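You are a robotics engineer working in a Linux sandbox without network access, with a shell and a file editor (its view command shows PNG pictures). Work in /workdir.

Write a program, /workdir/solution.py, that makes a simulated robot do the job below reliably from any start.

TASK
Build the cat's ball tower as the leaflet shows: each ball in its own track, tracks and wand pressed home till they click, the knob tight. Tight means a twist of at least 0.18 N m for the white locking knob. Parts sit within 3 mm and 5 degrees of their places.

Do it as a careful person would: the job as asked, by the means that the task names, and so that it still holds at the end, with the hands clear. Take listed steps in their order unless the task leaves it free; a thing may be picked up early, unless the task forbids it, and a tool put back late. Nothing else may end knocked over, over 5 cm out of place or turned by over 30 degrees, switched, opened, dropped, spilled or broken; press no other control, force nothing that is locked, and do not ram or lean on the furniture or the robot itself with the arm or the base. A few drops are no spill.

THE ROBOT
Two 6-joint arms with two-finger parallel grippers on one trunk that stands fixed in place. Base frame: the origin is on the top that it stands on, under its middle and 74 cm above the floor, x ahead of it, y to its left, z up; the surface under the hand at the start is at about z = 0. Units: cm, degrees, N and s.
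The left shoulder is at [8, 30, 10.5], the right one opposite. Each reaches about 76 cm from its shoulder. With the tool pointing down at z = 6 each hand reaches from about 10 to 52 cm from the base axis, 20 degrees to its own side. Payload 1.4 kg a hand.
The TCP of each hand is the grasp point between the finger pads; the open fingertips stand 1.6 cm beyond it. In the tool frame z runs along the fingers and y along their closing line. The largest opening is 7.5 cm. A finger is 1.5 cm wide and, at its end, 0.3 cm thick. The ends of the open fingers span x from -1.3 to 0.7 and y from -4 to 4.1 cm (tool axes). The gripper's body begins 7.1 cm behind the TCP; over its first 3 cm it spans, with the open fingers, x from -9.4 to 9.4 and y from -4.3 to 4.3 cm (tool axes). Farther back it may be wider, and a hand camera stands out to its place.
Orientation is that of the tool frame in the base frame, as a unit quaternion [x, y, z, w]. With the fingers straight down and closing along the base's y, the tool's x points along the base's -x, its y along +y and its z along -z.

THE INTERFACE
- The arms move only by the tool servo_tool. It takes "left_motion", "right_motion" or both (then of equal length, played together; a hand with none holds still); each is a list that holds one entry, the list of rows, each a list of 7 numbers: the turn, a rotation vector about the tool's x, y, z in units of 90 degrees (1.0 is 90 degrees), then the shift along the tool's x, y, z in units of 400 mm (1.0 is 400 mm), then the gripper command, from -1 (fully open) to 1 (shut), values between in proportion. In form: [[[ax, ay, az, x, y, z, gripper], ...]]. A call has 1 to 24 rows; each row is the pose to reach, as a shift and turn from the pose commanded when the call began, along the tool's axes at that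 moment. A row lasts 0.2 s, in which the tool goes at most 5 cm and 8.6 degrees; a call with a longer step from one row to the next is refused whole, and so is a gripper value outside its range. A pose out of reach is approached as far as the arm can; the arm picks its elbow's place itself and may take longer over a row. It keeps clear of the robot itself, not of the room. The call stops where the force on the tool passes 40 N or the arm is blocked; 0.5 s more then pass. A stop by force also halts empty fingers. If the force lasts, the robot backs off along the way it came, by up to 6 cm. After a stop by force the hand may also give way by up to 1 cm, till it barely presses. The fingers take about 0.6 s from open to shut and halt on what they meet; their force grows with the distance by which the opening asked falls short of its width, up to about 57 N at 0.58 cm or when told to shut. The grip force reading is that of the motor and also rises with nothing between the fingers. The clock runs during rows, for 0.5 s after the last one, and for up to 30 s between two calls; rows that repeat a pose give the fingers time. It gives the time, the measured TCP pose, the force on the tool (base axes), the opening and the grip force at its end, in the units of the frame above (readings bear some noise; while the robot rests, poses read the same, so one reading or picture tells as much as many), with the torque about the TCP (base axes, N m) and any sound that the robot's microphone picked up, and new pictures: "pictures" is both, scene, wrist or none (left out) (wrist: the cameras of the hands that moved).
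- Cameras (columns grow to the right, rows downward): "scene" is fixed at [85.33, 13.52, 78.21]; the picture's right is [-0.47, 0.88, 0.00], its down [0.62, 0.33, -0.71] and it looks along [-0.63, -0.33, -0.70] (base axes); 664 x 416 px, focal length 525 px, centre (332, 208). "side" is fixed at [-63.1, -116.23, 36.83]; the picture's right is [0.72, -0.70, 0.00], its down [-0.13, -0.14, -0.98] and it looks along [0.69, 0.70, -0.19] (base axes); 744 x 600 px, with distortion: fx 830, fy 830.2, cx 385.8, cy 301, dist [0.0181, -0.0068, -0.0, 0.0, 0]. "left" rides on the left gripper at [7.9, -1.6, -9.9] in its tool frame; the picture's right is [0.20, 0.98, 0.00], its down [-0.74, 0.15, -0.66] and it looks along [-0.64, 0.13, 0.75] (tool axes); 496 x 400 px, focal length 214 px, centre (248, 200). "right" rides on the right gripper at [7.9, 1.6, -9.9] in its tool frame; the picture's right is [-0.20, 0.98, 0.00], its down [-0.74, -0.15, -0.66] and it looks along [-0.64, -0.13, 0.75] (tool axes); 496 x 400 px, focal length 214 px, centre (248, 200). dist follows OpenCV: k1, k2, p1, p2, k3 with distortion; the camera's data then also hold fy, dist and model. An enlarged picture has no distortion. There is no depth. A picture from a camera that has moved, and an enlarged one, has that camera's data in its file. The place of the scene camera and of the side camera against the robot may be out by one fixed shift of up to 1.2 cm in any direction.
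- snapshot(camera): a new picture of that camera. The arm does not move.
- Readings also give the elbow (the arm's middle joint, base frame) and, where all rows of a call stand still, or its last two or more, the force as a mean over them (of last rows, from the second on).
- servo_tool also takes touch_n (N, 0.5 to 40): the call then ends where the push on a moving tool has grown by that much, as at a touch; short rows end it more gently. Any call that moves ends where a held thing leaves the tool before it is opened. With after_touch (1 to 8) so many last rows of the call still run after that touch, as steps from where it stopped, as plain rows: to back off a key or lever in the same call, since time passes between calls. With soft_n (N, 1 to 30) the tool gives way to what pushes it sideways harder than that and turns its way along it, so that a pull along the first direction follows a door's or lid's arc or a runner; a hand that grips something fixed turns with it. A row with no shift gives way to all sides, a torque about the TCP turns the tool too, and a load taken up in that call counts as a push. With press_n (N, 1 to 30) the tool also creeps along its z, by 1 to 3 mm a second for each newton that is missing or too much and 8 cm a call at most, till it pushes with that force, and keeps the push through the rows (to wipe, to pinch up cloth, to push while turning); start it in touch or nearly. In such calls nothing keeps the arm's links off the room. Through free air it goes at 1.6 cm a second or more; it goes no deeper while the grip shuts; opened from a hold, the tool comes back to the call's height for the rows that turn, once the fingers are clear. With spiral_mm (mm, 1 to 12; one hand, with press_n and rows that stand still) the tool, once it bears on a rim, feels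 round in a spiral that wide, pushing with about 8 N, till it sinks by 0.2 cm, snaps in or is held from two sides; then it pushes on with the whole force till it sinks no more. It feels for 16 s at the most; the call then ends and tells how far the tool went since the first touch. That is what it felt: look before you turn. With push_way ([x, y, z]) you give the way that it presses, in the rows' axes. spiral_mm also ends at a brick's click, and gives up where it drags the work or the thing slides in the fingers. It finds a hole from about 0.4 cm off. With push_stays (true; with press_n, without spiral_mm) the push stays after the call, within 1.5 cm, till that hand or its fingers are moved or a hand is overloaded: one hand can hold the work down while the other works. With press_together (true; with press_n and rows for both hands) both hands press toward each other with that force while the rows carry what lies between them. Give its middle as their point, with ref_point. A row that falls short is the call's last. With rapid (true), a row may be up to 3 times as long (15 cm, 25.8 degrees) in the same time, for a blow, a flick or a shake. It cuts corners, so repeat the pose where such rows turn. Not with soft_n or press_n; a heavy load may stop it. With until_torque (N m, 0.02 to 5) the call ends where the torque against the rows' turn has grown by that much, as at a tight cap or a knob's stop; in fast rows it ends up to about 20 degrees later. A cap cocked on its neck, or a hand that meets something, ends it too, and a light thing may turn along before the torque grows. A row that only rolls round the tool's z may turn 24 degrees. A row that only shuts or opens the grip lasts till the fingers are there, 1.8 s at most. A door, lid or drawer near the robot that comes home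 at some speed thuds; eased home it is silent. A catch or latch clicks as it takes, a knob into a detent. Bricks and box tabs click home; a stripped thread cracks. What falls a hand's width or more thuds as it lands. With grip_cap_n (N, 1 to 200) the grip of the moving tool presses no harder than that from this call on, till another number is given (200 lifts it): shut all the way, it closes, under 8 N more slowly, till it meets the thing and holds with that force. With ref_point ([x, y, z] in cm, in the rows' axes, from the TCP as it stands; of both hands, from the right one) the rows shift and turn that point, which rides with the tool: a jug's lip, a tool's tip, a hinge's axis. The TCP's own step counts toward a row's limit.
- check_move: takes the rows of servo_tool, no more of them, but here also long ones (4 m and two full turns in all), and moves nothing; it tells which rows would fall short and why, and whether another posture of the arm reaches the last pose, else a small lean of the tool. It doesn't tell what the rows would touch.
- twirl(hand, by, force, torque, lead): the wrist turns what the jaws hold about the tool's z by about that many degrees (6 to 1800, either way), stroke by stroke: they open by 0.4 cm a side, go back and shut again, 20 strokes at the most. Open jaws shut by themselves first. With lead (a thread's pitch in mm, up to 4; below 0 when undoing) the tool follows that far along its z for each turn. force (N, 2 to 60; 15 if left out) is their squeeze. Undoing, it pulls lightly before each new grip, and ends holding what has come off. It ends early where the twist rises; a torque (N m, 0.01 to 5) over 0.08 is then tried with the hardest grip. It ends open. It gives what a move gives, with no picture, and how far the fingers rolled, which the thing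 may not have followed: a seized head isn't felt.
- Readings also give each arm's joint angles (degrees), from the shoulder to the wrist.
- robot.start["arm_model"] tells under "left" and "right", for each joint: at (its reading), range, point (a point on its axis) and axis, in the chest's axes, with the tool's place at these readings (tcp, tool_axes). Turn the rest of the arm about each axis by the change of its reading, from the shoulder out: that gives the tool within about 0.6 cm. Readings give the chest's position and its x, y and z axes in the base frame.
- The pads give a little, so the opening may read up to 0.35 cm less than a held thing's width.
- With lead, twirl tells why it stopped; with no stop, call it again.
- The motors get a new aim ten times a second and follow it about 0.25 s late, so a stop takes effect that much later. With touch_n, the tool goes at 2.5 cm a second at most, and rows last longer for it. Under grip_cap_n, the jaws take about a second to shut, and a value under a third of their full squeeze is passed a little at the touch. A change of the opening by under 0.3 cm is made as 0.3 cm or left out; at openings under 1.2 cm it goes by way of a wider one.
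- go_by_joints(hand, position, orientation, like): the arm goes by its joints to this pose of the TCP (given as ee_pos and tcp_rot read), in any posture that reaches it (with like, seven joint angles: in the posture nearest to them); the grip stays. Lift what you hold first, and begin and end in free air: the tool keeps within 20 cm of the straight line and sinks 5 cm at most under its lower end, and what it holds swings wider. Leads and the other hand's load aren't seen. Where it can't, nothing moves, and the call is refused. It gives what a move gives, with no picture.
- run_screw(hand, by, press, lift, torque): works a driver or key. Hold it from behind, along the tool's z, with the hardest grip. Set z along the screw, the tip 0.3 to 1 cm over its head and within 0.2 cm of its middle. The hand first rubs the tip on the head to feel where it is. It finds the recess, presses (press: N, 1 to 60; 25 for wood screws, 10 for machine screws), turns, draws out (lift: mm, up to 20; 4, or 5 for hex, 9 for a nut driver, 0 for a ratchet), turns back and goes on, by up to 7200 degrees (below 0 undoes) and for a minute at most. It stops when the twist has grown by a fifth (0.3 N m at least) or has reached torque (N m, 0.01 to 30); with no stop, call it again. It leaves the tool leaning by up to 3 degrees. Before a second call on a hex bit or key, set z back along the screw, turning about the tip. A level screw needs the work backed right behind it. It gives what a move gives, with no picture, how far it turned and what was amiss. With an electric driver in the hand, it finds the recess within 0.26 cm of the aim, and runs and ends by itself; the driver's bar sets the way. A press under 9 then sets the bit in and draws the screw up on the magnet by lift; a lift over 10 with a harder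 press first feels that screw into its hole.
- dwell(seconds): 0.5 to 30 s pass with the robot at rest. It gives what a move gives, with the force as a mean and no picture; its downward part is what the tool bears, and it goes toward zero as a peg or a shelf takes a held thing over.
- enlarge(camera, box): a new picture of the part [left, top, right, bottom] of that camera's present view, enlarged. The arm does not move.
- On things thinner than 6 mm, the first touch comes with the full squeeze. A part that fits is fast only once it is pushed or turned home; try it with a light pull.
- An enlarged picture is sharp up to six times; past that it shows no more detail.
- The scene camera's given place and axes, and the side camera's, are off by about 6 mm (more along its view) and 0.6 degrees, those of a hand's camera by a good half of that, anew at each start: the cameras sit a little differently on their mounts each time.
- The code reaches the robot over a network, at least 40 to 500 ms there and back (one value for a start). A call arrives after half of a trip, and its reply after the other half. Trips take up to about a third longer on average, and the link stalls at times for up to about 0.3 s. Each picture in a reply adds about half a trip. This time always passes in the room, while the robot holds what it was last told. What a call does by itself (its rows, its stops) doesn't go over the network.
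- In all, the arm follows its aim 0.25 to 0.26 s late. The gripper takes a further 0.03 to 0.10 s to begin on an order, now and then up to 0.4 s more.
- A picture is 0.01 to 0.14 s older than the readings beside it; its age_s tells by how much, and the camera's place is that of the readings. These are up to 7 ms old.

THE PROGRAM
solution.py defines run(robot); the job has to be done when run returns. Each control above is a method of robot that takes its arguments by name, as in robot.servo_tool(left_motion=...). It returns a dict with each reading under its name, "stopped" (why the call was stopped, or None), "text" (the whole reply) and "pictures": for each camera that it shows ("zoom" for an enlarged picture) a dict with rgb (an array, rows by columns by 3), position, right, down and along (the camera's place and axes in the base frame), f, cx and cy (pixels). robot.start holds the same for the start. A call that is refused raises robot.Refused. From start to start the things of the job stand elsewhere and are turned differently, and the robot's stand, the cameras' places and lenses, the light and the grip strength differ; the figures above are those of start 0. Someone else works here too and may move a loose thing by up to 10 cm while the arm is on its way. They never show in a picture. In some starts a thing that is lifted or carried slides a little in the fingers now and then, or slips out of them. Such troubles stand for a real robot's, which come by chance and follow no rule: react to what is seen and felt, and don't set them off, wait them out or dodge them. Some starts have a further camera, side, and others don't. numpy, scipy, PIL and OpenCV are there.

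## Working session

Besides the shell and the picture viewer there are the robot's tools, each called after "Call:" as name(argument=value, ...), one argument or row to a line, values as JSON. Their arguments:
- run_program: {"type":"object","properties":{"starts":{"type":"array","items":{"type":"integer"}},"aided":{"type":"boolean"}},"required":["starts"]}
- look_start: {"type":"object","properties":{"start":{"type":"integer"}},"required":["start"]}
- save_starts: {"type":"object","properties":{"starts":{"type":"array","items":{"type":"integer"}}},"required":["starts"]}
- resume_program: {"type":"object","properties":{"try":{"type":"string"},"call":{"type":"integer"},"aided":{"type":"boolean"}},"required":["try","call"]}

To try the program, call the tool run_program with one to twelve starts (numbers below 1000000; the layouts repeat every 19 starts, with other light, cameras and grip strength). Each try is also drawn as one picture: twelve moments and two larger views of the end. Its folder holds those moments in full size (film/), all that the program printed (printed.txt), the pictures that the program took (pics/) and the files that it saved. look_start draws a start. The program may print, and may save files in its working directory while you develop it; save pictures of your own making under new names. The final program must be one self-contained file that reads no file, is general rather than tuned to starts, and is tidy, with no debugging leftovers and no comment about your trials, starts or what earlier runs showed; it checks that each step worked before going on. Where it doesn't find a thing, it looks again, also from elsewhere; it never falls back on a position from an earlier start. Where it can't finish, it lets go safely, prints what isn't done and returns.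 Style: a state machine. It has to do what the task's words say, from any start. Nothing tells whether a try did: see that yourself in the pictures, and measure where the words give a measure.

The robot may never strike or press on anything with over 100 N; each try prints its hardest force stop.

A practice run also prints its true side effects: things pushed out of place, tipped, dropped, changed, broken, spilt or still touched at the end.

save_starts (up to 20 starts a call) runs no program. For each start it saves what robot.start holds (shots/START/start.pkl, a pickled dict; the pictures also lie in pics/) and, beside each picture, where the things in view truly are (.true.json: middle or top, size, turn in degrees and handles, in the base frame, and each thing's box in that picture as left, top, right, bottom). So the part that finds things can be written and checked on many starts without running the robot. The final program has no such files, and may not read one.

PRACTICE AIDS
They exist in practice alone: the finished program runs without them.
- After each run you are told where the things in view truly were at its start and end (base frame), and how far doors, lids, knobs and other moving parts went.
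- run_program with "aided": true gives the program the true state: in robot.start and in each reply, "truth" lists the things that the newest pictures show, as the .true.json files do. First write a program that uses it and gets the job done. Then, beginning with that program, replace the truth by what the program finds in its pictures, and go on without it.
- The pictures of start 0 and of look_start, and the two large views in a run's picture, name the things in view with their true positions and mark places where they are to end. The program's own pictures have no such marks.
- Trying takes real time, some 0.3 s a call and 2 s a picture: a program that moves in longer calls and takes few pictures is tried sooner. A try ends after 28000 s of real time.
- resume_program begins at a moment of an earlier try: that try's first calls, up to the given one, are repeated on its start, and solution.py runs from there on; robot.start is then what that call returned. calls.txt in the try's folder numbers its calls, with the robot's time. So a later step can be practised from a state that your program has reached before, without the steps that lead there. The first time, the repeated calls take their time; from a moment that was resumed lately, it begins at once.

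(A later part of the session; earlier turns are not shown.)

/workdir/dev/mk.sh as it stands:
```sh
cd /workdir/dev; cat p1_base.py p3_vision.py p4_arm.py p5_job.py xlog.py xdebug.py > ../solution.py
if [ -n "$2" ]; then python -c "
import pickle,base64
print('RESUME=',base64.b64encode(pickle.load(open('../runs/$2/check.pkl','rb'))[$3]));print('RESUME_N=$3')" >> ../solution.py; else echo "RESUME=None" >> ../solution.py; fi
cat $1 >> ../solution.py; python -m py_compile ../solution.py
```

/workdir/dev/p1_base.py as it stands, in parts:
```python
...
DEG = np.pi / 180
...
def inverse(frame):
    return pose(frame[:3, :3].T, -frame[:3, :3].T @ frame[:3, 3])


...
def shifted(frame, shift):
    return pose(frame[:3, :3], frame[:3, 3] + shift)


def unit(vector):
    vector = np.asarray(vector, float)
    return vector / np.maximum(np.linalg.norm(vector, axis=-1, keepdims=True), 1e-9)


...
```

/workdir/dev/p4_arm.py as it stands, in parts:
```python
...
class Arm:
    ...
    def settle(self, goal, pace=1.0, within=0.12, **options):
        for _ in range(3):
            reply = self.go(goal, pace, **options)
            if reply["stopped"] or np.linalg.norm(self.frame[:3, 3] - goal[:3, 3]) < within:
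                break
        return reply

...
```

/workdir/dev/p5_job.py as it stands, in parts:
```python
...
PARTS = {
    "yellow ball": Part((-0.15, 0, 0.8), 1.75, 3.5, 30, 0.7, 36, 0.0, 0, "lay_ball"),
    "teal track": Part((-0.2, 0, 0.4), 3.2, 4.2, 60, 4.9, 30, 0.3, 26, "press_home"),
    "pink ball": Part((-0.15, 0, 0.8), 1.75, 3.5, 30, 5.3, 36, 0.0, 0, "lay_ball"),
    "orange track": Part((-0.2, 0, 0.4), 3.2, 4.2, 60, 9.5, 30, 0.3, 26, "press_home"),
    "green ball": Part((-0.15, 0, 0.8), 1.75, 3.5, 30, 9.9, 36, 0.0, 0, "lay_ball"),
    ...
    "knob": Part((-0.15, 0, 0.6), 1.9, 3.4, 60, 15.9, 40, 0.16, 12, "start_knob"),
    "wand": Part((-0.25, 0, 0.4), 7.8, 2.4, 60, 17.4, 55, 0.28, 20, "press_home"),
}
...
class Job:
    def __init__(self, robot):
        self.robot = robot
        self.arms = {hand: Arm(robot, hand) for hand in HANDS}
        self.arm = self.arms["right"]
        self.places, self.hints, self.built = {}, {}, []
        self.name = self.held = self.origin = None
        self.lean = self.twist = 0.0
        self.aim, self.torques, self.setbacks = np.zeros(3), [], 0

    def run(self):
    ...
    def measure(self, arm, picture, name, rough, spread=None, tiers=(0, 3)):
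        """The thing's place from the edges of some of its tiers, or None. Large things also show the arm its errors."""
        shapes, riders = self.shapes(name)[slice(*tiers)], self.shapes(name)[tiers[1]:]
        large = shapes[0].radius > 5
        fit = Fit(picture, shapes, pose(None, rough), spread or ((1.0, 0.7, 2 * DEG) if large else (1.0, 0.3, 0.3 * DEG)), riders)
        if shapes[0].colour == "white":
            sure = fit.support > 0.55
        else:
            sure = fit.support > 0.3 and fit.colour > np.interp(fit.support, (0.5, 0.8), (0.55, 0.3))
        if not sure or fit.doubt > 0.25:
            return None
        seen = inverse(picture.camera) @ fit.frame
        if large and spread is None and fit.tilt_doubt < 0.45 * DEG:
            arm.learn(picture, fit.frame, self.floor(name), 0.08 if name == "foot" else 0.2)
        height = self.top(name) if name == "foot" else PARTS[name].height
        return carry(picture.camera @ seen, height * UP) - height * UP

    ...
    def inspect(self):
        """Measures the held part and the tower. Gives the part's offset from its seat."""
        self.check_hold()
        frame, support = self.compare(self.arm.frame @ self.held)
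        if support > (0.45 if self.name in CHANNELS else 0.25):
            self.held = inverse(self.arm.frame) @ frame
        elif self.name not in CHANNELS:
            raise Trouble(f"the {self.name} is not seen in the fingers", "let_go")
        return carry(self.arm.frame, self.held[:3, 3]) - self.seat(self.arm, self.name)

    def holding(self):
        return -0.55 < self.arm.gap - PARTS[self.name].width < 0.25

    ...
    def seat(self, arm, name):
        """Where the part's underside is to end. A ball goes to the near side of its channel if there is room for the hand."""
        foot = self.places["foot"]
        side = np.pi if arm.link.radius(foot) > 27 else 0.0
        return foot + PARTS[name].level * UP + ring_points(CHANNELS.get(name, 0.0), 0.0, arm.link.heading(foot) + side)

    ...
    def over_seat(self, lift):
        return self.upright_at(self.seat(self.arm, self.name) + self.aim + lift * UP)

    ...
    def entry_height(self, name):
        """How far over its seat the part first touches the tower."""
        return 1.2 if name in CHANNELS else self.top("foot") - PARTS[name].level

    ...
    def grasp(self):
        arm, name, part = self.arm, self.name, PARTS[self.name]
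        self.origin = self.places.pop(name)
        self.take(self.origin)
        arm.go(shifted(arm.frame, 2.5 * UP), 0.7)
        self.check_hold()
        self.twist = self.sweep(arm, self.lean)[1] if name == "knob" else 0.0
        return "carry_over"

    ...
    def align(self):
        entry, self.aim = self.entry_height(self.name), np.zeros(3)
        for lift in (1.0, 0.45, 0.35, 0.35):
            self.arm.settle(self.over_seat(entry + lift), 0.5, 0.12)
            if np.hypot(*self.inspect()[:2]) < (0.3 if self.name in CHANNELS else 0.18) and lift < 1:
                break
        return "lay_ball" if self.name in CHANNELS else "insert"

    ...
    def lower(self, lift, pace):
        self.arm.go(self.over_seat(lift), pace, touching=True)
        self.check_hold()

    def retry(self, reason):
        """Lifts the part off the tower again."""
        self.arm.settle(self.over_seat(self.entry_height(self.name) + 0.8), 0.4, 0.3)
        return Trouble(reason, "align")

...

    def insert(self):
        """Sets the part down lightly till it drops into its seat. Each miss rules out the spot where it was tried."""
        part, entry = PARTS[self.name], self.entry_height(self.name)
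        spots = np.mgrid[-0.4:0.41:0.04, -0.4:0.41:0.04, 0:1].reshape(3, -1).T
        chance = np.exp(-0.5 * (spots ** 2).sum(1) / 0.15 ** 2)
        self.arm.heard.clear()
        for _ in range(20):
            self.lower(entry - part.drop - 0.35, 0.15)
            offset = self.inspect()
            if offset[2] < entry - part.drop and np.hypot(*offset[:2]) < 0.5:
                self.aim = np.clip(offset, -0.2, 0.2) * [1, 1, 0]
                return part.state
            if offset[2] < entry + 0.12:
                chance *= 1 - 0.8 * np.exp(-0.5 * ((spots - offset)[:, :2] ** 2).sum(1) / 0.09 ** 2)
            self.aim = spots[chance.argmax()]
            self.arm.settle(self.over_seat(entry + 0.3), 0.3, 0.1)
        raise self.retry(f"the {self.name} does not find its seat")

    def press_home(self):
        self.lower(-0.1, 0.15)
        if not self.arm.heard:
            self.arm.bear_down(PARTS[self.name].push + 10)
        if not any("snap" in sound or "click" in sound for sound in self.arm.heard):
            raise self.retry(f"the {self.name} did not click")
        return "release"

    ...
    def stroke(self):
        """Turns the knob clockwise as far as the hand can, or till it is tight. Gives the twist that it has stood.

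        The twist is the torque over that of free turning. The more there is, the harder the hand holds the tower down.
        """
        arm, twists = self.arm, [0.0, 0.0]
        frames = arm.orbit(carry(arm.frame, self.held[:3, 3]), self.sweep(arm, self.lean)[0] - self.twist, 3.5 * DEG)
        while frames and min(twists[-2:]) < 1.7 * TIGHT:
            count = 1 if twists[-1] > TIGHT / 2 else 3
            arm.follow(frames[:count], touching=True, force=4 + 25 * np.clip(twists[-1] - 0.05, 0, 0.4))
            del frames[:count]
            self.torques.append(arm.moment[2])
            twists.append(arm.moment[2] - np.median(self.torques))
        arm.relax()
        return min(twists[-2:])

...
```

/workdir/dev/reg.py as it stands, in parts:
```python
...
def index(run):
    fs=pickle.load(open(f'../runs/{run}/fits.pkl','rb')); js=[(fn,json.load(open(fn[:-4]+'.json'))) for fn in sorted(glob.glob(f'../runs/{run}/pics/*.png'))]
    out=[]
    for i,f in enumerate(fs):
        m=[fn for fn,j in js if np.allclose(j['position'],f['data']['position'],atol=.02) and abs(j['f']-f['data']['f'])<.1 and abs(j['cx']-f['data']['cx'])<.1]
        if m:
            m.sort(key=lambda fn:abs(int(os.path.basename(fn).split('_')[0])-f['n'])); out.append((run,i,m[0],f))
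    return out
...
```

View /tmp/m.png

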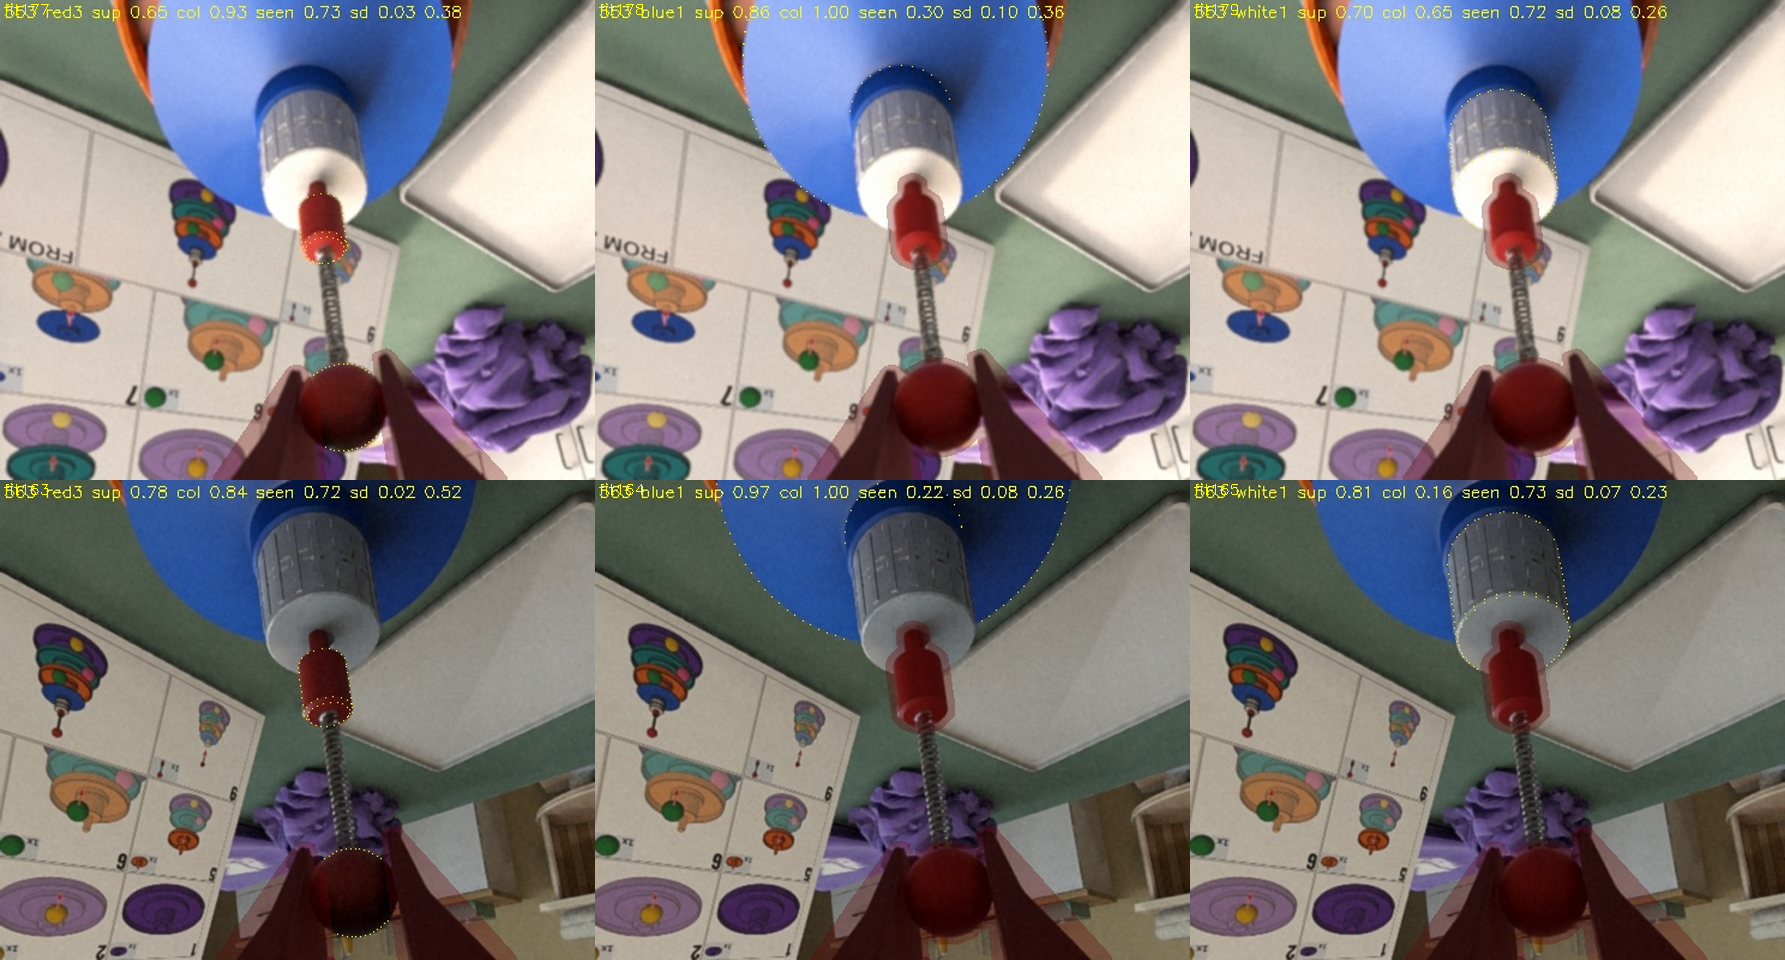

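```bash
cd /workdir/runs; for r in 019_start0 019_start10 020_start4 020_start1 020_start3; do echo == $r; awk '/STATE align knob/{p=1} /STATE regrip/{p=0} p' $r/say.txt | grep -E "offset|STATE" | sed -e "s/[(),']//g" | cut -c1-150 | head -24; done
```

```text
== 019_start0
245 STATE align knob right 12 40 t 398.8
   offset [-0.14  0.08  2.07] [knob [24.5 -23.1 19.4] 0 -14.0 foot [24.6 -23.1 3.0] 0 -157.0]
   offset [-0.09  0.03  1.41] [knob [24.5 -23.1 18.7] 0 -14.0 foot [24.6 -23.1 3.0] 0 -157.0]
   offset [0.02 0.01 1.37] [knob [24.6 -23.1 18.7] 0 -14.0 foot [24.6 -23.1 3.0] 0 -157.0]
257 STATE start_knob knob right 12 40 t 408.6
   offset [ 0.04 -0.1   0.83] [knob [24.7 -23.2 18.1] 1 -14.0 foot [24.6 -23.1 3.0] 0 -157.0]
   offset [ 0.01 -0.01  0.6 ] [knob [24.7 -23.1 17.8] 0 -93.0 foot [24.7 -23.1 3.0] 0 -157.0]
== 019_start10
248 STATE align knob left 28 55 t 482.3
   offset [0.17 0.15 2.29] [knob [30.5 17.0 19.6] 1 6.0 foot [30.4 16.8 3.0] 0 30.0]
   offset [0.01 0.17 1.51] [knob [30.5 17.0 18.8] 0 6.0 foot [30.4 16.8 3.0] 0 30.0]
   offset [-0.1  -0.06  1.27] [knob [30.4 16.8 18.5] 1 5.0 foot [30.4 16.8 3.0] 0 30.0]
   offset [-0.07 -0.14  1.44] [knob [30.5 16.7 18.7] 1 6.0 foot [30.4 16.8 3.0] 0 30.0]
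   offset [ 0.08 -0.05  1.37] [knob [30.6 16.8 18.6] 1 6.0 foot [30.4 16.8 3.0] 0 30.0]
   offset [-0.04  0.07  1.34] [knob [30.5 16.9 18.6] 1 6.0 foot [30.4 16.8 3.0] 0 30.0]
276 STATE start_knob knob left 28 55 t 516.9
   offset [0.   0.08 0.91] [knob [30.5 16.9 18.1] 1 6.0 foot [30.4 16.8 3.0] 0 30.0]
   offset [ 0.09 -0.    1.49] [knob [30.7 16.9 18.7] 1 6.0 foot [30.4 16.8 3.0] 0 30.0]
   offset [0.03 0.03 1.31] [knob [30.6 16.9 18.5] 1 6.0 foot [30.4 16.8 3.0] 0 30.0]
   offset [ 0.16 -0.06  0.99] [knob [30.7 16.8 18.2] 0 6.0 foot [30.4 16.8 3.0] 0 30.0]
   offset [-0.13  0.12  1.27] [knob [30.5 17.0 18.5] 2 6.0 foot [30.4 16.8 3.0] 0 30.0]
   offset [-0.05  0.05  1.27] [knob [30.5 16.9 18.5] 1 6.0 foot [30.4 16.8 3.0] 0 30.0]
   offset [-0.07  0.11  0.97] [knob [30.5 17.0 18.2] 1 6.0 foot [30.4 16.8 3.0] 0 30.0]
   offset [-0.01  0.02  1.32] [knob [30.6 16.9 18.5] 1 5.0 foot [30.4 16.8 3.0] 0 30.0]
   offset [ 0.05 -0.04  1.  ] [knob [30.6 16.9 18.2] 1 6.0 foot [30.4 16.8 3.0] 0 30.0]
   offset [-0.12  0.19  1.12] [knob [30.4 17.0 18.4] 1 6.0 foot [30.4 16.8 3.0] 0 30.0]
   offset [-0.06  0.06  1.14] [knob [30.5 16.9 18.3] 1 5.0 foot [30.4 16.8 3.0] 0 30.0]
   offset [-0.07  0.04  1.35] [knob [30.5 16.9 18.6] 1 6.0 foot [30.4 16.8 3.0] 0 30.0]
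   offset [ 0.1  -0.09  0.97] [knob [30.7 16.8 18.2] 1 6.0 foot [30.4 16.8 3.0] 0 30.0]
   offset [-0.02  0.03  1.29] [knob [30.6 16.9 18.5] 1 6.0 foot [30.4 16.8 3.0] 0 30.0]
   offset [ 0.05 -0.03  0.98] [knob [30.6 16.9 18.2] 1 6.0 foot [30.4 16.8 3.0] 0 30.0]
   offset [-0.02  0.03  1.31] [knob [30.6 16.9 18.5] 1 6.0 foot [30.4 16.8 3.0] 0 30.0]
== 020_start4
259 STATE align knob right 14 45 t 539.1
   offset [-0.01 -0.08  1.98] aim [0. 0.] [knob [30.5 -5.7 19.4] 0 24.0 foot [30.5 -5.6 3.0] 0 89.0]
   offset [-0.09  0.17  1.39] aim [0. 0.] [knob [30.5 -5.4 18.7] 1 24.0 foot [30.5 -5.6 3.0] 0 89.0]
   offset [-0.07  0.05  1.29] aim [0. 0.] [knob [30.5 -5.5 18.7] 0 24.0 foot [30.5 -5.6 3.0] 0 89.0]
272 STATE insert knob right 14 45 t 554.6
   offset [-0.    0.02  0.51] aim [0. 0.] [knob [30.5 -5.5 17.9] 0 24.0 foot [30.5 -5.5 3.0] 0 89.0]
275 STATE start_knob knob right 14 45 t 558.5
   offset [-0.02 -0.02  0.63] aim [-0.    0.02] [knob [30.5 -5.5 17.8] 0 -66.0 foot [30.5 -5.5 3.0] 0 89.0]
== 020_start1
245 STATE align knob left 30 55 t 486.7
   offset [ 0.62 -0.02  1.62] aim [0. 0.] [knob [25.2 13.1 18.8] 1 -5.0 foot [24.7 13.3 3.0] 0 -28.0]
   offset [-0.28  0.13  1.24] aim [0. 0.] [knob [24.5 13.5 18.5] 1 -6.0 foot [24.7 13.3 3.0] 0 -28.0]
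   offset [-0.09 -0.17  1.48] aim [0. 0.] [knob [24.7 13.2 18.7] 1 -5.0 foot [24.7 13.3 3.0] 0 -28.0]
   offset [ 0.05 -0.03  1.35] aim [0. 0.] [knob [24.8 13.4 18.6] 1 -5.0 foot [24.7 13.3 3.0] 0 -28.0]
264 STATE insert knob left 30 55 t 507.6
   offset [-0.02 -0.06  0.63] aim [0. 0.] [knob [24.7 13.3 17.9] 0 -5.0 foot [24.7 13.3 3.0] 0 -28.0]
267 STATE start_knob knob left 30 55 t 511.1
   offset [-0.01  0.05  0.6 ] aim [-0.02 -0.06] [knob [24.7 13.3 17.8] 0 -114.0 foot [24.7 13.3 3.0] 0 -28.0]
== 020_start3
234 STATE align knob right 18 40 t 368.8
   offset [-0.03  0.12  1.93] aim [0. 0.] [knob [23.7 -21.8 19.2] 0 44.0 foot [23.7 -21.9 3.0] 0 -168.0]
   offset [0.01 0.01 1.54] aim [0. 0.] [knob [23.7 -21.9 18.8] 1 44.0 foot [23.7 -21.9 3.0] 0 -168.0]
242 STATE insert knob right 18 40 t 375.1
   offset [ 0.01 -0.01  0.65] aim [0. 0.] [knob [23.7 -21.9 17.9] 0 44.0 foot [23.7 -21.9 3.0] 0 -168.0]
245 STATE start_knob knob right 18 40 t 378.0
   offset [-0.01 -0.01  0.62] aim [ 0.01 -0.01] [knob [23.7 -21.9 17.8] 0 -35.0 foot [23.7 -21.9 3.0] 0 -168.0]
```

```bash
cd /workdir/runs; awk '/STATE start_knob/{p=1} /STATE release knob/{p=0} p' 020_start4/say.txt | grep -E "call|STATE screw" | sed -e "s/[(),']//g" -e 's/call {}//' -e 's/  */ /g' | cut -c1-170 | awk 'NR<=34 || NR>NR_END' NR_END=$(( $(awk '/STATE start_knob/{p=1} /STATE release knob/{p=0} p' 020_start4/say.txt | grep -cE "call|STATE screw") - 48 ))
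```

```text
276 [ 0.02 -0.03 0.45] [-0.21 0.36] F [2.1 1.6 5.5] M [0.02 0.09 0.16] gap 3.23 [knob [30.5 -5.5 17.9] 0 14.0 foot [30.5 -5.5 3.0] 0 89.0]
277 [ 0.05 -0.06 0.43] [-0.23 0.56] F [3.8 2.1 6.3] M [0.05 0.06 0.16] gap 3.23 [knob [30.5 -5.5 17.9] 0 3.0 foot [30.5 -5.5 3.0] 0 89.0]
278 [ 0.06 -0.05 0.42] [-0.4 0.34] F [4.8 4.5 7.7] M [-0.11 0.19 0.15] gap 3.23 [knob [30.5 -5.5 17.9] 0 -7.0 foot [30.5 -5.5 3.0] 0 89.0]
279 [ 0.02 -0.05 0.39] [-0.45 0.12] F [5.7 6.1 9.5] M [-0.13 0.17 0.14] gap 3.23 [knob [30.5 -5.5 17.8] 0 -18.0 foot [30.5 -5.5 3.0] 0 89.0]
280 [ 0.01 -0.07 0.35] [-0.22 0.33] F [-4.5 -4.9 -2.2] M [ 0.04 -0.15 0.11] gap 3.23 [knob [30.5 -5.5 17.8] 0 -28.0 foot [30.5 -5.5 3.0] 0 89.0]
281 [ 0.01 -0.08 0.36] [0.01 0.56] F [-4.9 -6. -3.2] M [ 0.03 -0.09 0.11] gap 3.23 [knob [30.5 -5.5 17.8] 0 -39.0 foot [30.5 -5.5 3.0] 0 89.0]
282 [ 0. -0.1 0.36] [0.09 0.44] F [-4. -4.1 -2.3] M [-0.16 -0.07 0.1 ] gap 3.23 [knob [30.5 -5.5 17.8] 0 -49.0 foot [30.5 -5.5 3.0] 0 89.0]
283 [ 0.04 -0.15 0.35] [0.13 0.41] F [-5.4 -5. -2.6] M [-0.2 -0.08 0.12] gap 3.23 [knob [30.5 -5.6 17.8] 0 -59.0 foot [30.5 -5.5 3.0] 0 89.0]
284 [-0.09 -0.05 0.32] [0.25 0.47] F [-4. -5.9 -2.6] M [ 0. -0.08 0.17] gap 3.23 [knob [30.5 -5.5 17.8] 0 -66.0 foot [30.5 -5.5 3.0] 0 89.0]
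285 [-0.06 -0.04 0.43] [0.14 0.46] F [2.7 1.9 2.3] M [-0.02 0.04 0.04] gap 3.23 [knob [30.5 -5.5 17.8] 0 -66.0 foot [30.5 -5.5 3.0] 0 89.0]
293 STATE screw_knob knob right 16 50 t 591.8
294 [-0.01 -0.06 0.54] [0.38 0.28] F [3. 4.6 8.6] M [-0.06 -0.32 0.12] gap 3.23 [knob [30.6 -5.5 17.8] 0 -76.0 foot [30.5 -5.5 3.0] 0 89.0]
295 [-0.04 0.04 0.54] [0.62 0.21] F [3.4 4.7 8.1] M [-0.08 -0.31 0.15] gap 3.23 [knob [30.6 -5.5 17.8] 0 -86.0 foot [30.5 -5.5 3.0] 0 89.0]
296 [-0.09 0.05 0.52] [0.48 0.05] F [4.2 4.6 8.1] M [-0.21 -0.16 0.14] gap 3.23 [knob [30.6 -5.5 17.8] 0 -97.0 foot [30.5 -5.5 3.0] 0 89.0]
297 [-0.13 0.07 0.5 ] [ 0.56 -0.07] F [2.7 5. 9. ] M [-0.24 -0.1 0.13] gap 3.23 [knob [30.6 -5.5 17.8] 0 -107.0 foot [30.5 -5.5 3.0] 0 89.0]
298 [-0.13 0.08 0.5 ] [ 0.71 -0.15] F [2.8 3.7 8.3] M [-0.23 0. 0.14] gap 3.23 [knob [30.5 -5.5 17.8] 0 -118.0 foot [30.5 -5.5 3.0] 0 89.0]
299 [-0.17 0.09 0.47] [ 0.74 -0.34] F [1.9 1.3 4.2] M [ 0.03 -0.1 0.16] gap 3.23 [knob [30.5 -5.5 17.8] 0 -129.0 foot [30.5 -5.5 3.0] 0 89.0]
300 [-0.17 0.12 0.44] [ 1.01 -0.37] F [-5. -6.2 -0.4] M [ 0.13 -0.18 0.14] gap 3.23 [knob [30.6 -5.5 17.8] 0 -139.0 foot [30.5 -5.5 3.0] 0 89.0]
301 [-0.18 0.16 0.45] [ 1.25 -0.5 ] F [-4.7 -6.6 -0.6] M [ 0.24 -0.13 0.15] gap 3.23 [knob [30.6 -5.5 17.8] 0 -149.0 foot [30.5 -5.5 3.0] 0 89.0]
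302 [-0.19 0.19 0.47] [ 1.2 -0.43] F [-4.5 -7.5 1. ] M [ 0.48 -0.19 0.16] gap 3.23 [knob [30.6 -5.4 17.8] 0 -160.0 foot [30.5 -5.5 3.0] 0 89.0]
303 [-0.22 0.15 0.45] [ 1.09 -0.64] F [-4. -7.7 0.2] M [ 0.35 -0.06 0.13] gap 3.23 [knob [30.5 -5.5 17.8] 0 -167.0 foot [30.5 -5.5 3.0] 0 89.0]
304 [-0.13 0.11 0.5 ] [ 1.08 -0.79] F [-2.2 -3.5 0.1] M [ 0.25 -0.12 0.01] gap 3.23 [knob [30.5 -5.5 17.8] 0 -167.0 foot [30.5 -5.5 3.0] 0 89.0]
312 STATE screw_knob knob right 16 50 t 627.6
313 [-0.08 -0.07 0.38] [0.24 0.01] F [5.5 3.9 7.9] M [-0.05 -0.33 0.12] gap 3.27 [knob [30.6 -5.6 17.8] 0 -176.0 foot [30.5 -5.6 3.0] 0 89.0]
314 [-0.06 -0.05 0.38] [ 0.32 -0.13] F [4.7 4.6 7.2] M [-0.02 -0.24 0.1 ] gap 3.27 [knob [30.6 -5.6 17.8] 0 174.0 foot [30.5 -5.6 3.0] 0 89.0]
315 [-0.01 -0.01 0.42] [ 0.41 -0.05] F [3.9 4.2 6.8] M [-0.01 -0.28 0.16] gap 3.27 [knob [30.7 -5.6 17.8] 1 163.0 foot [30.6 -5.6 3.0] 0 89.0]
316 [-0.01 -0.04 0.39] [ 0.2 -0. ] F [5. 4.5 7.6] M [-0.09 -0.31 0.15] gap 3.27 [knob [30.7 -5.6 17.8] 1 153.0 foot [30.6 -5.6 3.0] 0 89.0]
317 [ 0.05 -0.04 0.44] [ 0.25 -0.18] F [2.1 1.9 1.9] M [-0.18 -0.25 0.14] gap 3.27 [knob [30.7 -5.6 17.8] 1 143.0 foot [30.6 -5.5 3.0] 0 89.0]
318 [ 0.02 -0.12 0.44] [0.23 0.04] F [-1.6 -1.3 -0.3] M [-0.09 -0.33 0.15] gap 3.27 [knob [30.7 -5.7 17.8] 1 133.0 foot [30.6 -5.6 3.0] 1 89.0]
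319 [-0.04 -0.1 0.33] [0.36 0.16] F [-4.8 -6.2 0.4] M [-0.1 -0.29 0.13] gap 3.27 [knob [30.7 -5.7 17.8] 1 124.0 foot [30.6 -5.6 3.0] 0 89.0]
320 [-0.06 -0.15 0.31] [0.37 0.29] F [-4.1 -5.1 -0.2] M [-0.19 -0.14 0.13] gap 3.27 [knob [30.6 -5.7 17.8] 0 114.0 foot [30.6 -5.6 3.0] 0 89.0]
321 [-0.11 -0.12 0.31] [0.37 0.28] F [-4.5 -5.4 -0.3] M [-0.25 -0.2 0.16] gap 3.27 [knob [30.6 -5.6 17.8] 0 104.0 foot [30.6 -5.6 3.0] 0 89.0]
322 [-0.09 -0.16 0.31] [0.66 0.23] F [-5.2 -4.9 -0.3] M [-0.15 -0.17 0.13] gap 3.27 [knob [30.6 -5.6 17.7] 0 97.0 foot [30.6 -5.6 3.0] 0 89.0]
323 [-0.04 -0.18 0.39] [0.54 0.19] F [1.2 1. 2.5] M [-0.33 -0.06 -0.03] gap 3.27 [knob [30.6 -5.6 17.7] 0 98.0 foot [30.6 -5.6 3.0] 0 89.0]
464 [-0.03 -0. 0.03] [ 0.13 -0.23] F [3.1 3.2 7.3] M [-0.14 -0.3 0.09] gap 3.23 [knob [31.8 -5.6 17.3] 0 8.0 foot [31.7 -5.6 3.0] 0 82.0]
465 [-0.07 0.05 0.01] [ 0.15 -0.27] F [5.2 4.7 9.3] M [-0.24 -0.12 0.13] gap 3.23 [knob [31.8 -5.6 17.3] 0 -3.0 foot [31.7 -5.6 3.0] 0 82.0]
466 [-0.05 0.08 0.02] [ 0.23 -0.14] F [4.1 4.2 8.4] M [ 0.04 -0.35 0.14] gap 3.23 [knob [31.8 -5.6 17.3] 0 -13.0 foot [31.8 -5.6 3.0] 0 81.0]
467 [-0.07 0.09 0. ] [ 0.24 -0.23] F [3.2 4. 7.9] M [-0.04 -0.29 0.16] gap 3.23 [knob [31.8 -5.6 17.3] 0 -23.0 foot [31.8 -5.6 3.0] 0 81.0]
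468 [-0.08 0.12 -0.02] [-0.06 -0.46] F [4. 3.6 7.4] M [-0.19 -0.15 0.11] gap 3.23 [knob [31.8 -5.6 17.3] 0 -34.0 foot [31.8 -5.6 3.0] 0 81.0]
469 [-0.08 0.1 -0.1 ] [ 0.18 -0.32] F [-5.8 -6.4 0.3] M [ 0.09 -0.3 0.13] gap 3.23 [knob [31.8 -5.6 17.3] 0 -44.0 foot [31.8 -5.6 3.0] 0 81.0]
470 [-0.05 0.03 -0.1 ] [-0.3 -0.2] F [-4. -3.7 0.4] M [-0.3 -0.03 0.1 ] gap 3.23 [knob [31.8 -5.6 17.3] 0 -54.0 foot [31.8 -5.6 3.0] 0 81.0]
471 [-0.08 0.04 -0.07] [-0.43 0.09] F [-5.2 -4.5 -0.7] M [-0.32 -0.03 0.14] gap 3.23 [knob [31.8 -5.6 17.3] 0 -65.0 foot [31.8 -5.6 3.0] 0 81.0]
472 [-0.06 0. -0.06] [-0.18 0.05] F [-4.9 -5.2 0.3] M [-0.33 -0.06 0.12] gap 3.23 [knob [31.8 -5.6 17.3] 0 -75.0 foot [31.8 -5.6 3.0] 0 81.0]
473 [-0.05 0. -0.05] [0.1 0.02] F [-5.2 -5. -0.4] M [-0.18 -0.19 0.12] gap 3.23 [knob [31.8 -5.6 17.3] 0 -81.0 foot [31.8 -5.6 3.0] 0 81.0]
474 [ 0.01 -0.02 0.03] [-0.03 0. ] F [-1.7 -1.4 -1.5] M [-0.17 -0.06 -0.03] gap 3.23 [knob [31.8 -5.6 17.3] 0 -81.0 foot [31.8 -5.6 3.0] 0 81.0]
480 STATE screw_knob knob right 16 50 t 951.5
481 [-0.04 -0.07 -0.03] [ 0.03 -0.23] F [2.8 5.7 8.4] M [-0.06 -0.26 0.17] gap 3.31 [knob [31.8 -5.6 17.3] 0 -91.0 foot [31.8 -5.6 3.0] 0 81.0]
482 [-0.04 -0.03 -0.04] [ 0.1 -0.27] F [3.6 4.1 8.7] M [-0.11 -0.36 0.12] gap 3.31 [knob [31.8 -5.6 17.3] 0 -102.0 foot [31.8 -5.6 3.0] 0 81.0]
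483 [ 0.01 -0.05 -0.04] [ 0.22 -0.24] F [3.3 5. 9.9] M [-0.14 -0.31 0.13] gap 3.31 [knob [31.8 -5.7 17.3] 0 -112.0 foot [31.8 -5.6 3.0] 0 81.0]
484 [-0.02 -0.03 -0.07] [-0.11 -0.4 ] F [2.4 4.6 7.4] M [-0.27 -0.18 0.13] gap 3.31 [knob [31.8 -5.6 17.3] 0 -122.0 foot [31.8 -5.6 3.0] 0 81.0]
485 [ 0.05 -0.02 -0.07] [ 0.02 -0.25] F [-5.7 -4. -0.2] M [-0.1 -0.33 0.12] gap 3.31 [knob [31.9 -5.7 17.3] 0 -132.0 foot [31.8 -5.6 3.0] 0 81.0]
486 [ 0.08 -0.07 -0.06] [-0.05 -0.23] F [-3.7 -2.9 0.8] M [-0.22 -0.38 0.14] gap 3.31 [knob [31.9 -5.7 17.3] 1 -142.0 foot [31.8 -5.6 3.0] 0 81.0]
487 [ 0.09 -0.08 -0.07] [-0.29 -0.09] F [-2.6 -2.4 1.3] M [-0.41 -0.08 0.09] gap 3.31 [knob [31.9 -5.7 17.3] 0 -153.0 foot [31.9 -5.6 3.0] 0 80.0]
488 [ 0.18 -0.12 -0.07] [-0.49 -0.28] F [-4.6 -4.8 -0.1] M [-0.41 -0.11 0.15] gap 3.31 [knob [32.0 -5.7 17.3] 1 -163.0 foot [32.0 -5.6 3.0] 0 80.0]
489 [ 0.29 -0.1 -0.05] [-0.39 -0.16] F [-4.2 -4. -0.4] M [-0.4 -0.08 0.13] gap 3.31 [knob [32.2 -5.7 17.3] 1 -174.0 foot [32.1 -5.6 3.0] 0 79.0]
490 [ 0.33 -0.05 -0.06] [-0.49 -0.18] F [-4.4 -3.8 -0.3] M [-0.37 -0.02 0.11] gap 3.31 [knob [32.2 -5.7 17.3] 0 180.0 foot [32.2 -5.6 3.0] 0 78.0]
491 [ 0.43 -0.09 -0.02] [-0.63 -0.32] F [1.1 3.9 2.8] M [-0.29 0.06 -0.01] gap 3.31 [knob [32.2 -5.6 17.3] 0 179.0 foot [32.2 -5.6 3.0] 0 78.0]
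497 STATE screw_knob knob right 16 50 t 984.0
498 [-0.05 0.05 -0.07] [0.15 0.08] F [5.3 4.2 8.3] M [-0.12 -0.35 0.1 ] gap 3.31 [knob [32.3 -5.6 17.3] 0 170.0 foot [32.2 -5.6 3.0] 0 78.0]
499 [-0.02 0.07 -0.07] [0.32 0.05] F [4. 4.9 8.9] M [-0.12 -0.37 0.1 ] gap 3.31 [knob [32.3 -5.6 17.3] 0 159.0 foot [32.2 -5.6 3.0] 0 78.0]
500 [ 0.02 0.04 -0.07] [ 0.33 -0.02] F [4.9 3.5 7.3] M [-0.21 -0.36 0.18] gap 3.31 [knob [32.3 -5.6 17.3] 0 149.0 foot [32.2 -5.6 3.0] 0 78.0]
501 [-0.02 0.02 -0.1 ] [ 0.05 -0.07] F [ 5.8 4.9 10.2] M [-0.46 -0.12 0.14] gap 3.31 [knob [32.3 -5.6 17.2] 0 138.0 foot [32.2 -5.5 3.0] 0 78.0]
502 [ 0. 0.05 -0.13] [ 0.04 -0.15] F [4.3 4.3 9.8] M [-0.24 -0.08 0.17] gap 3.31 [knob [32.3 -5.6 17.2] 0 128.0 foot [32.3 -5.5 3.0] 0 78.0]
503 [-0.04 0.03 -0.08] [ 0.09 -0.18] F [-1.5 -1.7 -3.1] M [-0.13 -0.19 0.13] gap 3.31 [knob [32.3 -5.6 17.2] 0 117.0 foot [32.3 -5.6 3.0] 0 78.0]
504 [-0.03 0.04 -0.17] [0.41 0.06] F [-5.5 -5.5 -0.9] M [-0.16 -0.26 0.11] gap 3.31 [knob [32.3 -5.6 17.2] 0 107.0 foot [32.3 -5.5 3.0] 0 78.0]
505 [-0.05 -0.01 -0.15] [ 0.18 -0.05] F [-4.9 -3.7 0.6] M [-0.45 0.02 0.13] gap 3.31 [knob [32.3 -5.6 17.2] 0 97.0 foot [32.3 -5.6 3.0] 0 78.0]
506 [-0.01 0.02 -0.14] [0.26 0.04] F [-4.5 -4.3 0.8] M [-0.42 -0.02 0.13] gap 3.31 [knob [32.3 -5.6 17.2] 0 86.0 foot [32.3 -5.6 3.0] 0 78.0]
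507 [-0.02 -0. -0.14] [0.16 0.01] F [-4.9 -5.2 0.1] M [-0.42 0.05 0.13] gap 3.31 [knob [32.3 -5.6 17.2] 0 79.0 foot [32.3 -5.6 3.0] 0 78.0]
508 [-0.01 0.05 -0.08] [ 0.27 -0.13] F [-0.3 -1.8 0.6] M [ 0.27 -0.16 0.03] gap 3.31 [knob [32.3 -5.5 17.2] 0 79.0 foot [32.3 -5.6 3.0] 0 78.0]
516 STATE screw_knob knob right 16 50 t 1019.6
517 [-0.08 0.07 -0.24] [ 0.61 -0.37] F [4.9 5.8 8.5] M [-0.2 -0.23 0.11] gap 3.23 [knob [32.3 -5.5 17.2] 0 69.0 foot [32.3 -5.5 3.0] 0 77.0]
518 [-0.05 0.1 -0.25] [ 0.49 -0.49] F [5.2 5.2 7.8] M [-0.1 -0.31 0.13] gap 3.23 [knob [32.3 -5.5 17.2] 0 59.0 foot [32.3 -5.5 3.0] 0 77.0]
519 [-0.05 0.08 -0.28] [ 0.36 -0.6 ] F [5.3 5.2 8.1] M [-0.18 -0.28 0.13] gap 3.23 [knob [32.3 -5.5 17.2] 0 48.0 foot [32.3 -5.5 3.0] 0 77.0]
520 [ 0.01 0.04 -0.26] [ 0.45 -0.74] F [3.7 4.4 7.1] M [-0.28 -0.28 0.14] gap 3.23 [knob [32.4 -5.5 17.2] 0 38.0 foot [32.3 -5.5 3.0] 0 77.0]
521 [-0.02 0.04 -0.31] [ 0.35 -0.53] F [-2.2 -3. 0.4] M [-0.11 -0.4 0.07] gap 3.23 [knob [32.4 -5.6 17.2] 0 28.0 foot [32.3 -5.5 3.0] 0 77.0]
522 [ 0.01 -0.01 -0.31] [ 0.34 -0.66] F [-5.6 -4.9 0. ] M [-0.14 -0.24 0.19] gap 3.23 [knob [32.4 -5.6 17.2] 0 18.0 foot [32.3 -5.5 3.0] 0 77.0]
523 [ 0.14 -0.08 -0.36] [-0.05 -0.22] F [-5.9 -6.4 -1.1] M [ 0.31 -0.2 0.23] gap 3.23 [knob [32.5 -5.7 17.2] 0 8.0 foot [32.5 -5.7 3.0] 0 75.0]
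524 [ 0.11 -0.07 -0.37] [-0.09 -0.36] F [-3.9 -5.2 0. ] M [-0.16 -0.09 0.29] gap 3.23 [knob [32.5 -5.7 17.2] 0 4.0 foot [32.5 -5.7 3.0] 0 75.0]
525 [ 0.09 -0.09 -0.39] [-0.12 -0.15] F [-3.5 -5.1 -0.3] M [-0.16 -0.05 0.4 ] gap 3.23 [knob [32.5 -5.7 17.2] 0 1.0 foot [32.5 -5.7 3.0] 0 75.0]
526 [ 0.1 -0.12 -0.4 ] [-0.01 -0.02] F [-4.5 -4.1 3.5] M [-0.15 -0.15 0.46] gap 3.23 [knob [32.5 -5.7 17.2] 0 -1.0 foot [32.5 -5.7 3.0] 0 75.0]
527 [ 0.1 -0.14 -0.41] [0.1 0.22] F [-1.3 -3.1 5.9] M [-0.06 -0.12 0.58] gap 3.23 [knob [32.5 -5.7 17.2] 0 -4.0 foot [32.5 -5.7 3.0] 0 75.0]
528 [ 0.24 -0.15 -0.29] [-0.21 -0.08] F [-1.1 0.3 -0.2] M [-0.17 0. -0.03] gap 3.23 [knob [32.5 -5.7 17.2] 0 -4.0 foot [32.5 -5.7 3.0] 0 75.0]
```

```bash
cd /workdir/dev; cp p5_job.py old/p5_job_c.py; python - <<'EOF'
s=open('p5_job.py').read()
def rep(a,b):
    global s
    assert s.count(a)==1,(s.count(a),a); s=s.replace(a,b)
rep('17.4, 55, 0.28, 20, "press_home")','17.4, 55, 0.5, 20, "press_home")')
rep('''        self.lean = self.twist = 0.0
        self.aim, self.torques, self.setbacks = np.zeros(3), [], 0
''','''        self.lean = self.twist = self.nearer = 0.0
        self.aim, self.tried, self.torques, self.setbacks = np.zeros(3), [], [], 0
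''')
rep("if large and spread is None and fit.tilt_doubt < 0.45 * DEG:","if large and spread is None and fit.tilt_doubt < 0.45 * DEG and fit.support > 0.42:")
rep('''            self.held = inverse(self.arm.frame) @ frame
        elif''','''            self.held = inverse(self.arm.frame) @ shifted(frame, self.nearer * self.sight_line(frame))
        elif''')
rep('''    def holding(self):''','''    def sight_line(self, frame):
        return unit((self.arm.frame @ self.arm.mount)[:3, 3] - frame[:3, 3])

    def holding(self):''')
rep('''        self.origin = self.places.pop(name)
''','''        self.origin, self.nearer, self.tried = self.places.pop(name), 0.0, []
''')
rep('''        entry, self.aim = self.entry_height(self.name), np.zeros(3)
''','''        entry, self.aim = self.entry_height(self.name), self.likely_seat()
''')
rep('''            if np.hypot(*self.inspect()[:2]) < (0.3''','''            if np.hypot(*(self.inspect() - self.aim)[:2]) < (0.3''')
old=s[s.index("    def insert(self):"):s.index("    def press_home(self):")]
rep(old,'''    def likely_seat(self):
        """Where the seat most likely is, from where it is seen: each spot that was tried in vain counts against it."""
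        spots = np.mgrid[-0.48:0.49:0.04, -0.48:0.49:0.04, 0:1].reshape(3, -1).T
        chance = np.exp(-0.5 * (spots ** 2).sum(1) / 0.15 ** 2)
        for spot in self.tried:
            chance *= 1 - 0.8 * np.exp(-0.5 * ((spots - spot)[:, :2] ** 2).sum(1) / 0.09 ** 2)
        return spots[chance.argmax()]

    def insert(self):
        """Sets the part down lightly, again and again, till it drops into its seat."""
        arm, part, entry = self.arm, PARTS[self.name], self.entry_height(self.name)
        arm.heard.clear()
        for _ in range(16):
            self.lower(entry - part.drop - 0.35, 0.15)
            offset = self.inspect()
            if offset[2] < entry - part.drop and np.hypot(*offset[:2]) < 0.6:
                self.tried.append(offset)
                self.aim = np.clip(offset, -0.3, 0.3) * [1, 1, 0]
                return part.state
            if offset[2] < entry + 0.15:
                # It rests on the rim. That tells what a picture tells least well: how far it is from the camera.
                frame = arm.frame @ self.held
                ray = self.sight_line(frame)
                step = np.clip((entry - 0.05 - offset[2]) / ray[2], -0.5, 0.5)
                self.tried.append(offset + step * ray)
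                self.nearer += 0.8 * step
                self.held = inverse(arm.frame) @ shifted(frame, 0.8 * step * ray)
            self.aim = self.likely_seat()
            arm.settle(self.over_seat(entry + 0.3), 0.3, 0.1)
        raise self.retry(f"the {self.name} does not find its seat")

''')
rep("force=4 + 25 * np.clip(twists[-1] - 0.05, 0, 0.4))","force=9 + 20 * np.clip(twists[-1] - 0.05, 0, 0.3))")
open('p5_job.py','w').write(s)
EOF
sh mk.sh xcommon.py 020_start4 275
```

```text
(no output)
```

Call:
resume_program(
  try="020_start4",
  call=275,
  aided=true,
)

```text
start 4: the program ran to its end; ended at 1305 s after 370 calls; force stops 0; side effects: none; picture: runs/021_start4/film.png
truly, at the start (base frame, cm): purple track foot middle [30.5, -5.6, 3.0], turned 89.0 degrees; yellow track ball middle [20.0, -32.7, 2.2], turned -97.0 degrees; pink track ball middle [19.0, -40.6, 2.2], turned -97.0 degrees; green track ball middle [20.9, -24.7, 2.2], turned -97.0 degrees; blue track cover middle [38.4, 29.4, 1.3], turned -94.0 degrees; teal track middle [24.9, 20.9, 3.2], turned -94.0 degrees; orange track middle [33.9, -29.2, 4.1], turned -97.0 degrees; white locking knob middle [28.0, -41.6, 1.7], turned -97.0 degrees; red teaser wand middle [37.4, -43.2, 5.2], turned -97.0 degrees; white track tray middle [30.1, 24.0, 0.6], turned -94.0 degrees; grey ball tray middle [29.4, -33.7, 0.9], turned -97.0 degrees; purple t-shirt middle [59.2, 43.8, 4.4], its own corners (two of the hem, then the upper outer ends) [[49.8, 43.0, 0.3], [60.2, 45.6, 0.2], [51.1, 30.9, 1.2], [52.3, 49.7, 0.1]], the middle of its top edge [70.2, 40.6, 0.5], 12% lying open; teal lever tray middle [55.0, 45.4, -13.9], turned -90.0 degrees; ball tower leaflet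 middle [57.6, -6.3, 13.3], turned -90.0 degrees
truly, at the end (base frame, cm): purple track foot middle [30.8, -5.9, 3.0], turned 89.0 degrees; yellow track ball middle [26.0, -10.9, 2.5], turned 10.0 degrees; pink track ball middle [27.2, -10.0, 7.1], turned 13.0 degrees; green track ball middle [28.4, -9.5, 11.7], turned -25.0 degrees; blue track cover middle [30.8, -5.9, 15.0], turned -150.0 degrees; teal track middle [30.8, -5.9, 7.7], turned -123.0 degrees; orange track middle [30.8, -5.9, 13.2], turned -53.0 degrees; white locking knob middle [30.8, -5.9, 17.2], turned 10.0 degrees; red teaser wand middle [30.8, -5.9, 22.0], turned -28.0 degrees; grey ball tray middle [29.4, -33.7, 0.9], turned -97.0 degrees; white track tray middle [30.1, 24.0, 0.6], turned -94.0 degrees
525 The knob is tight, with over 0.37 N m.
579 verify: the wand is not in its place
643 search: the wand can't be found
643 Not done: wand
```

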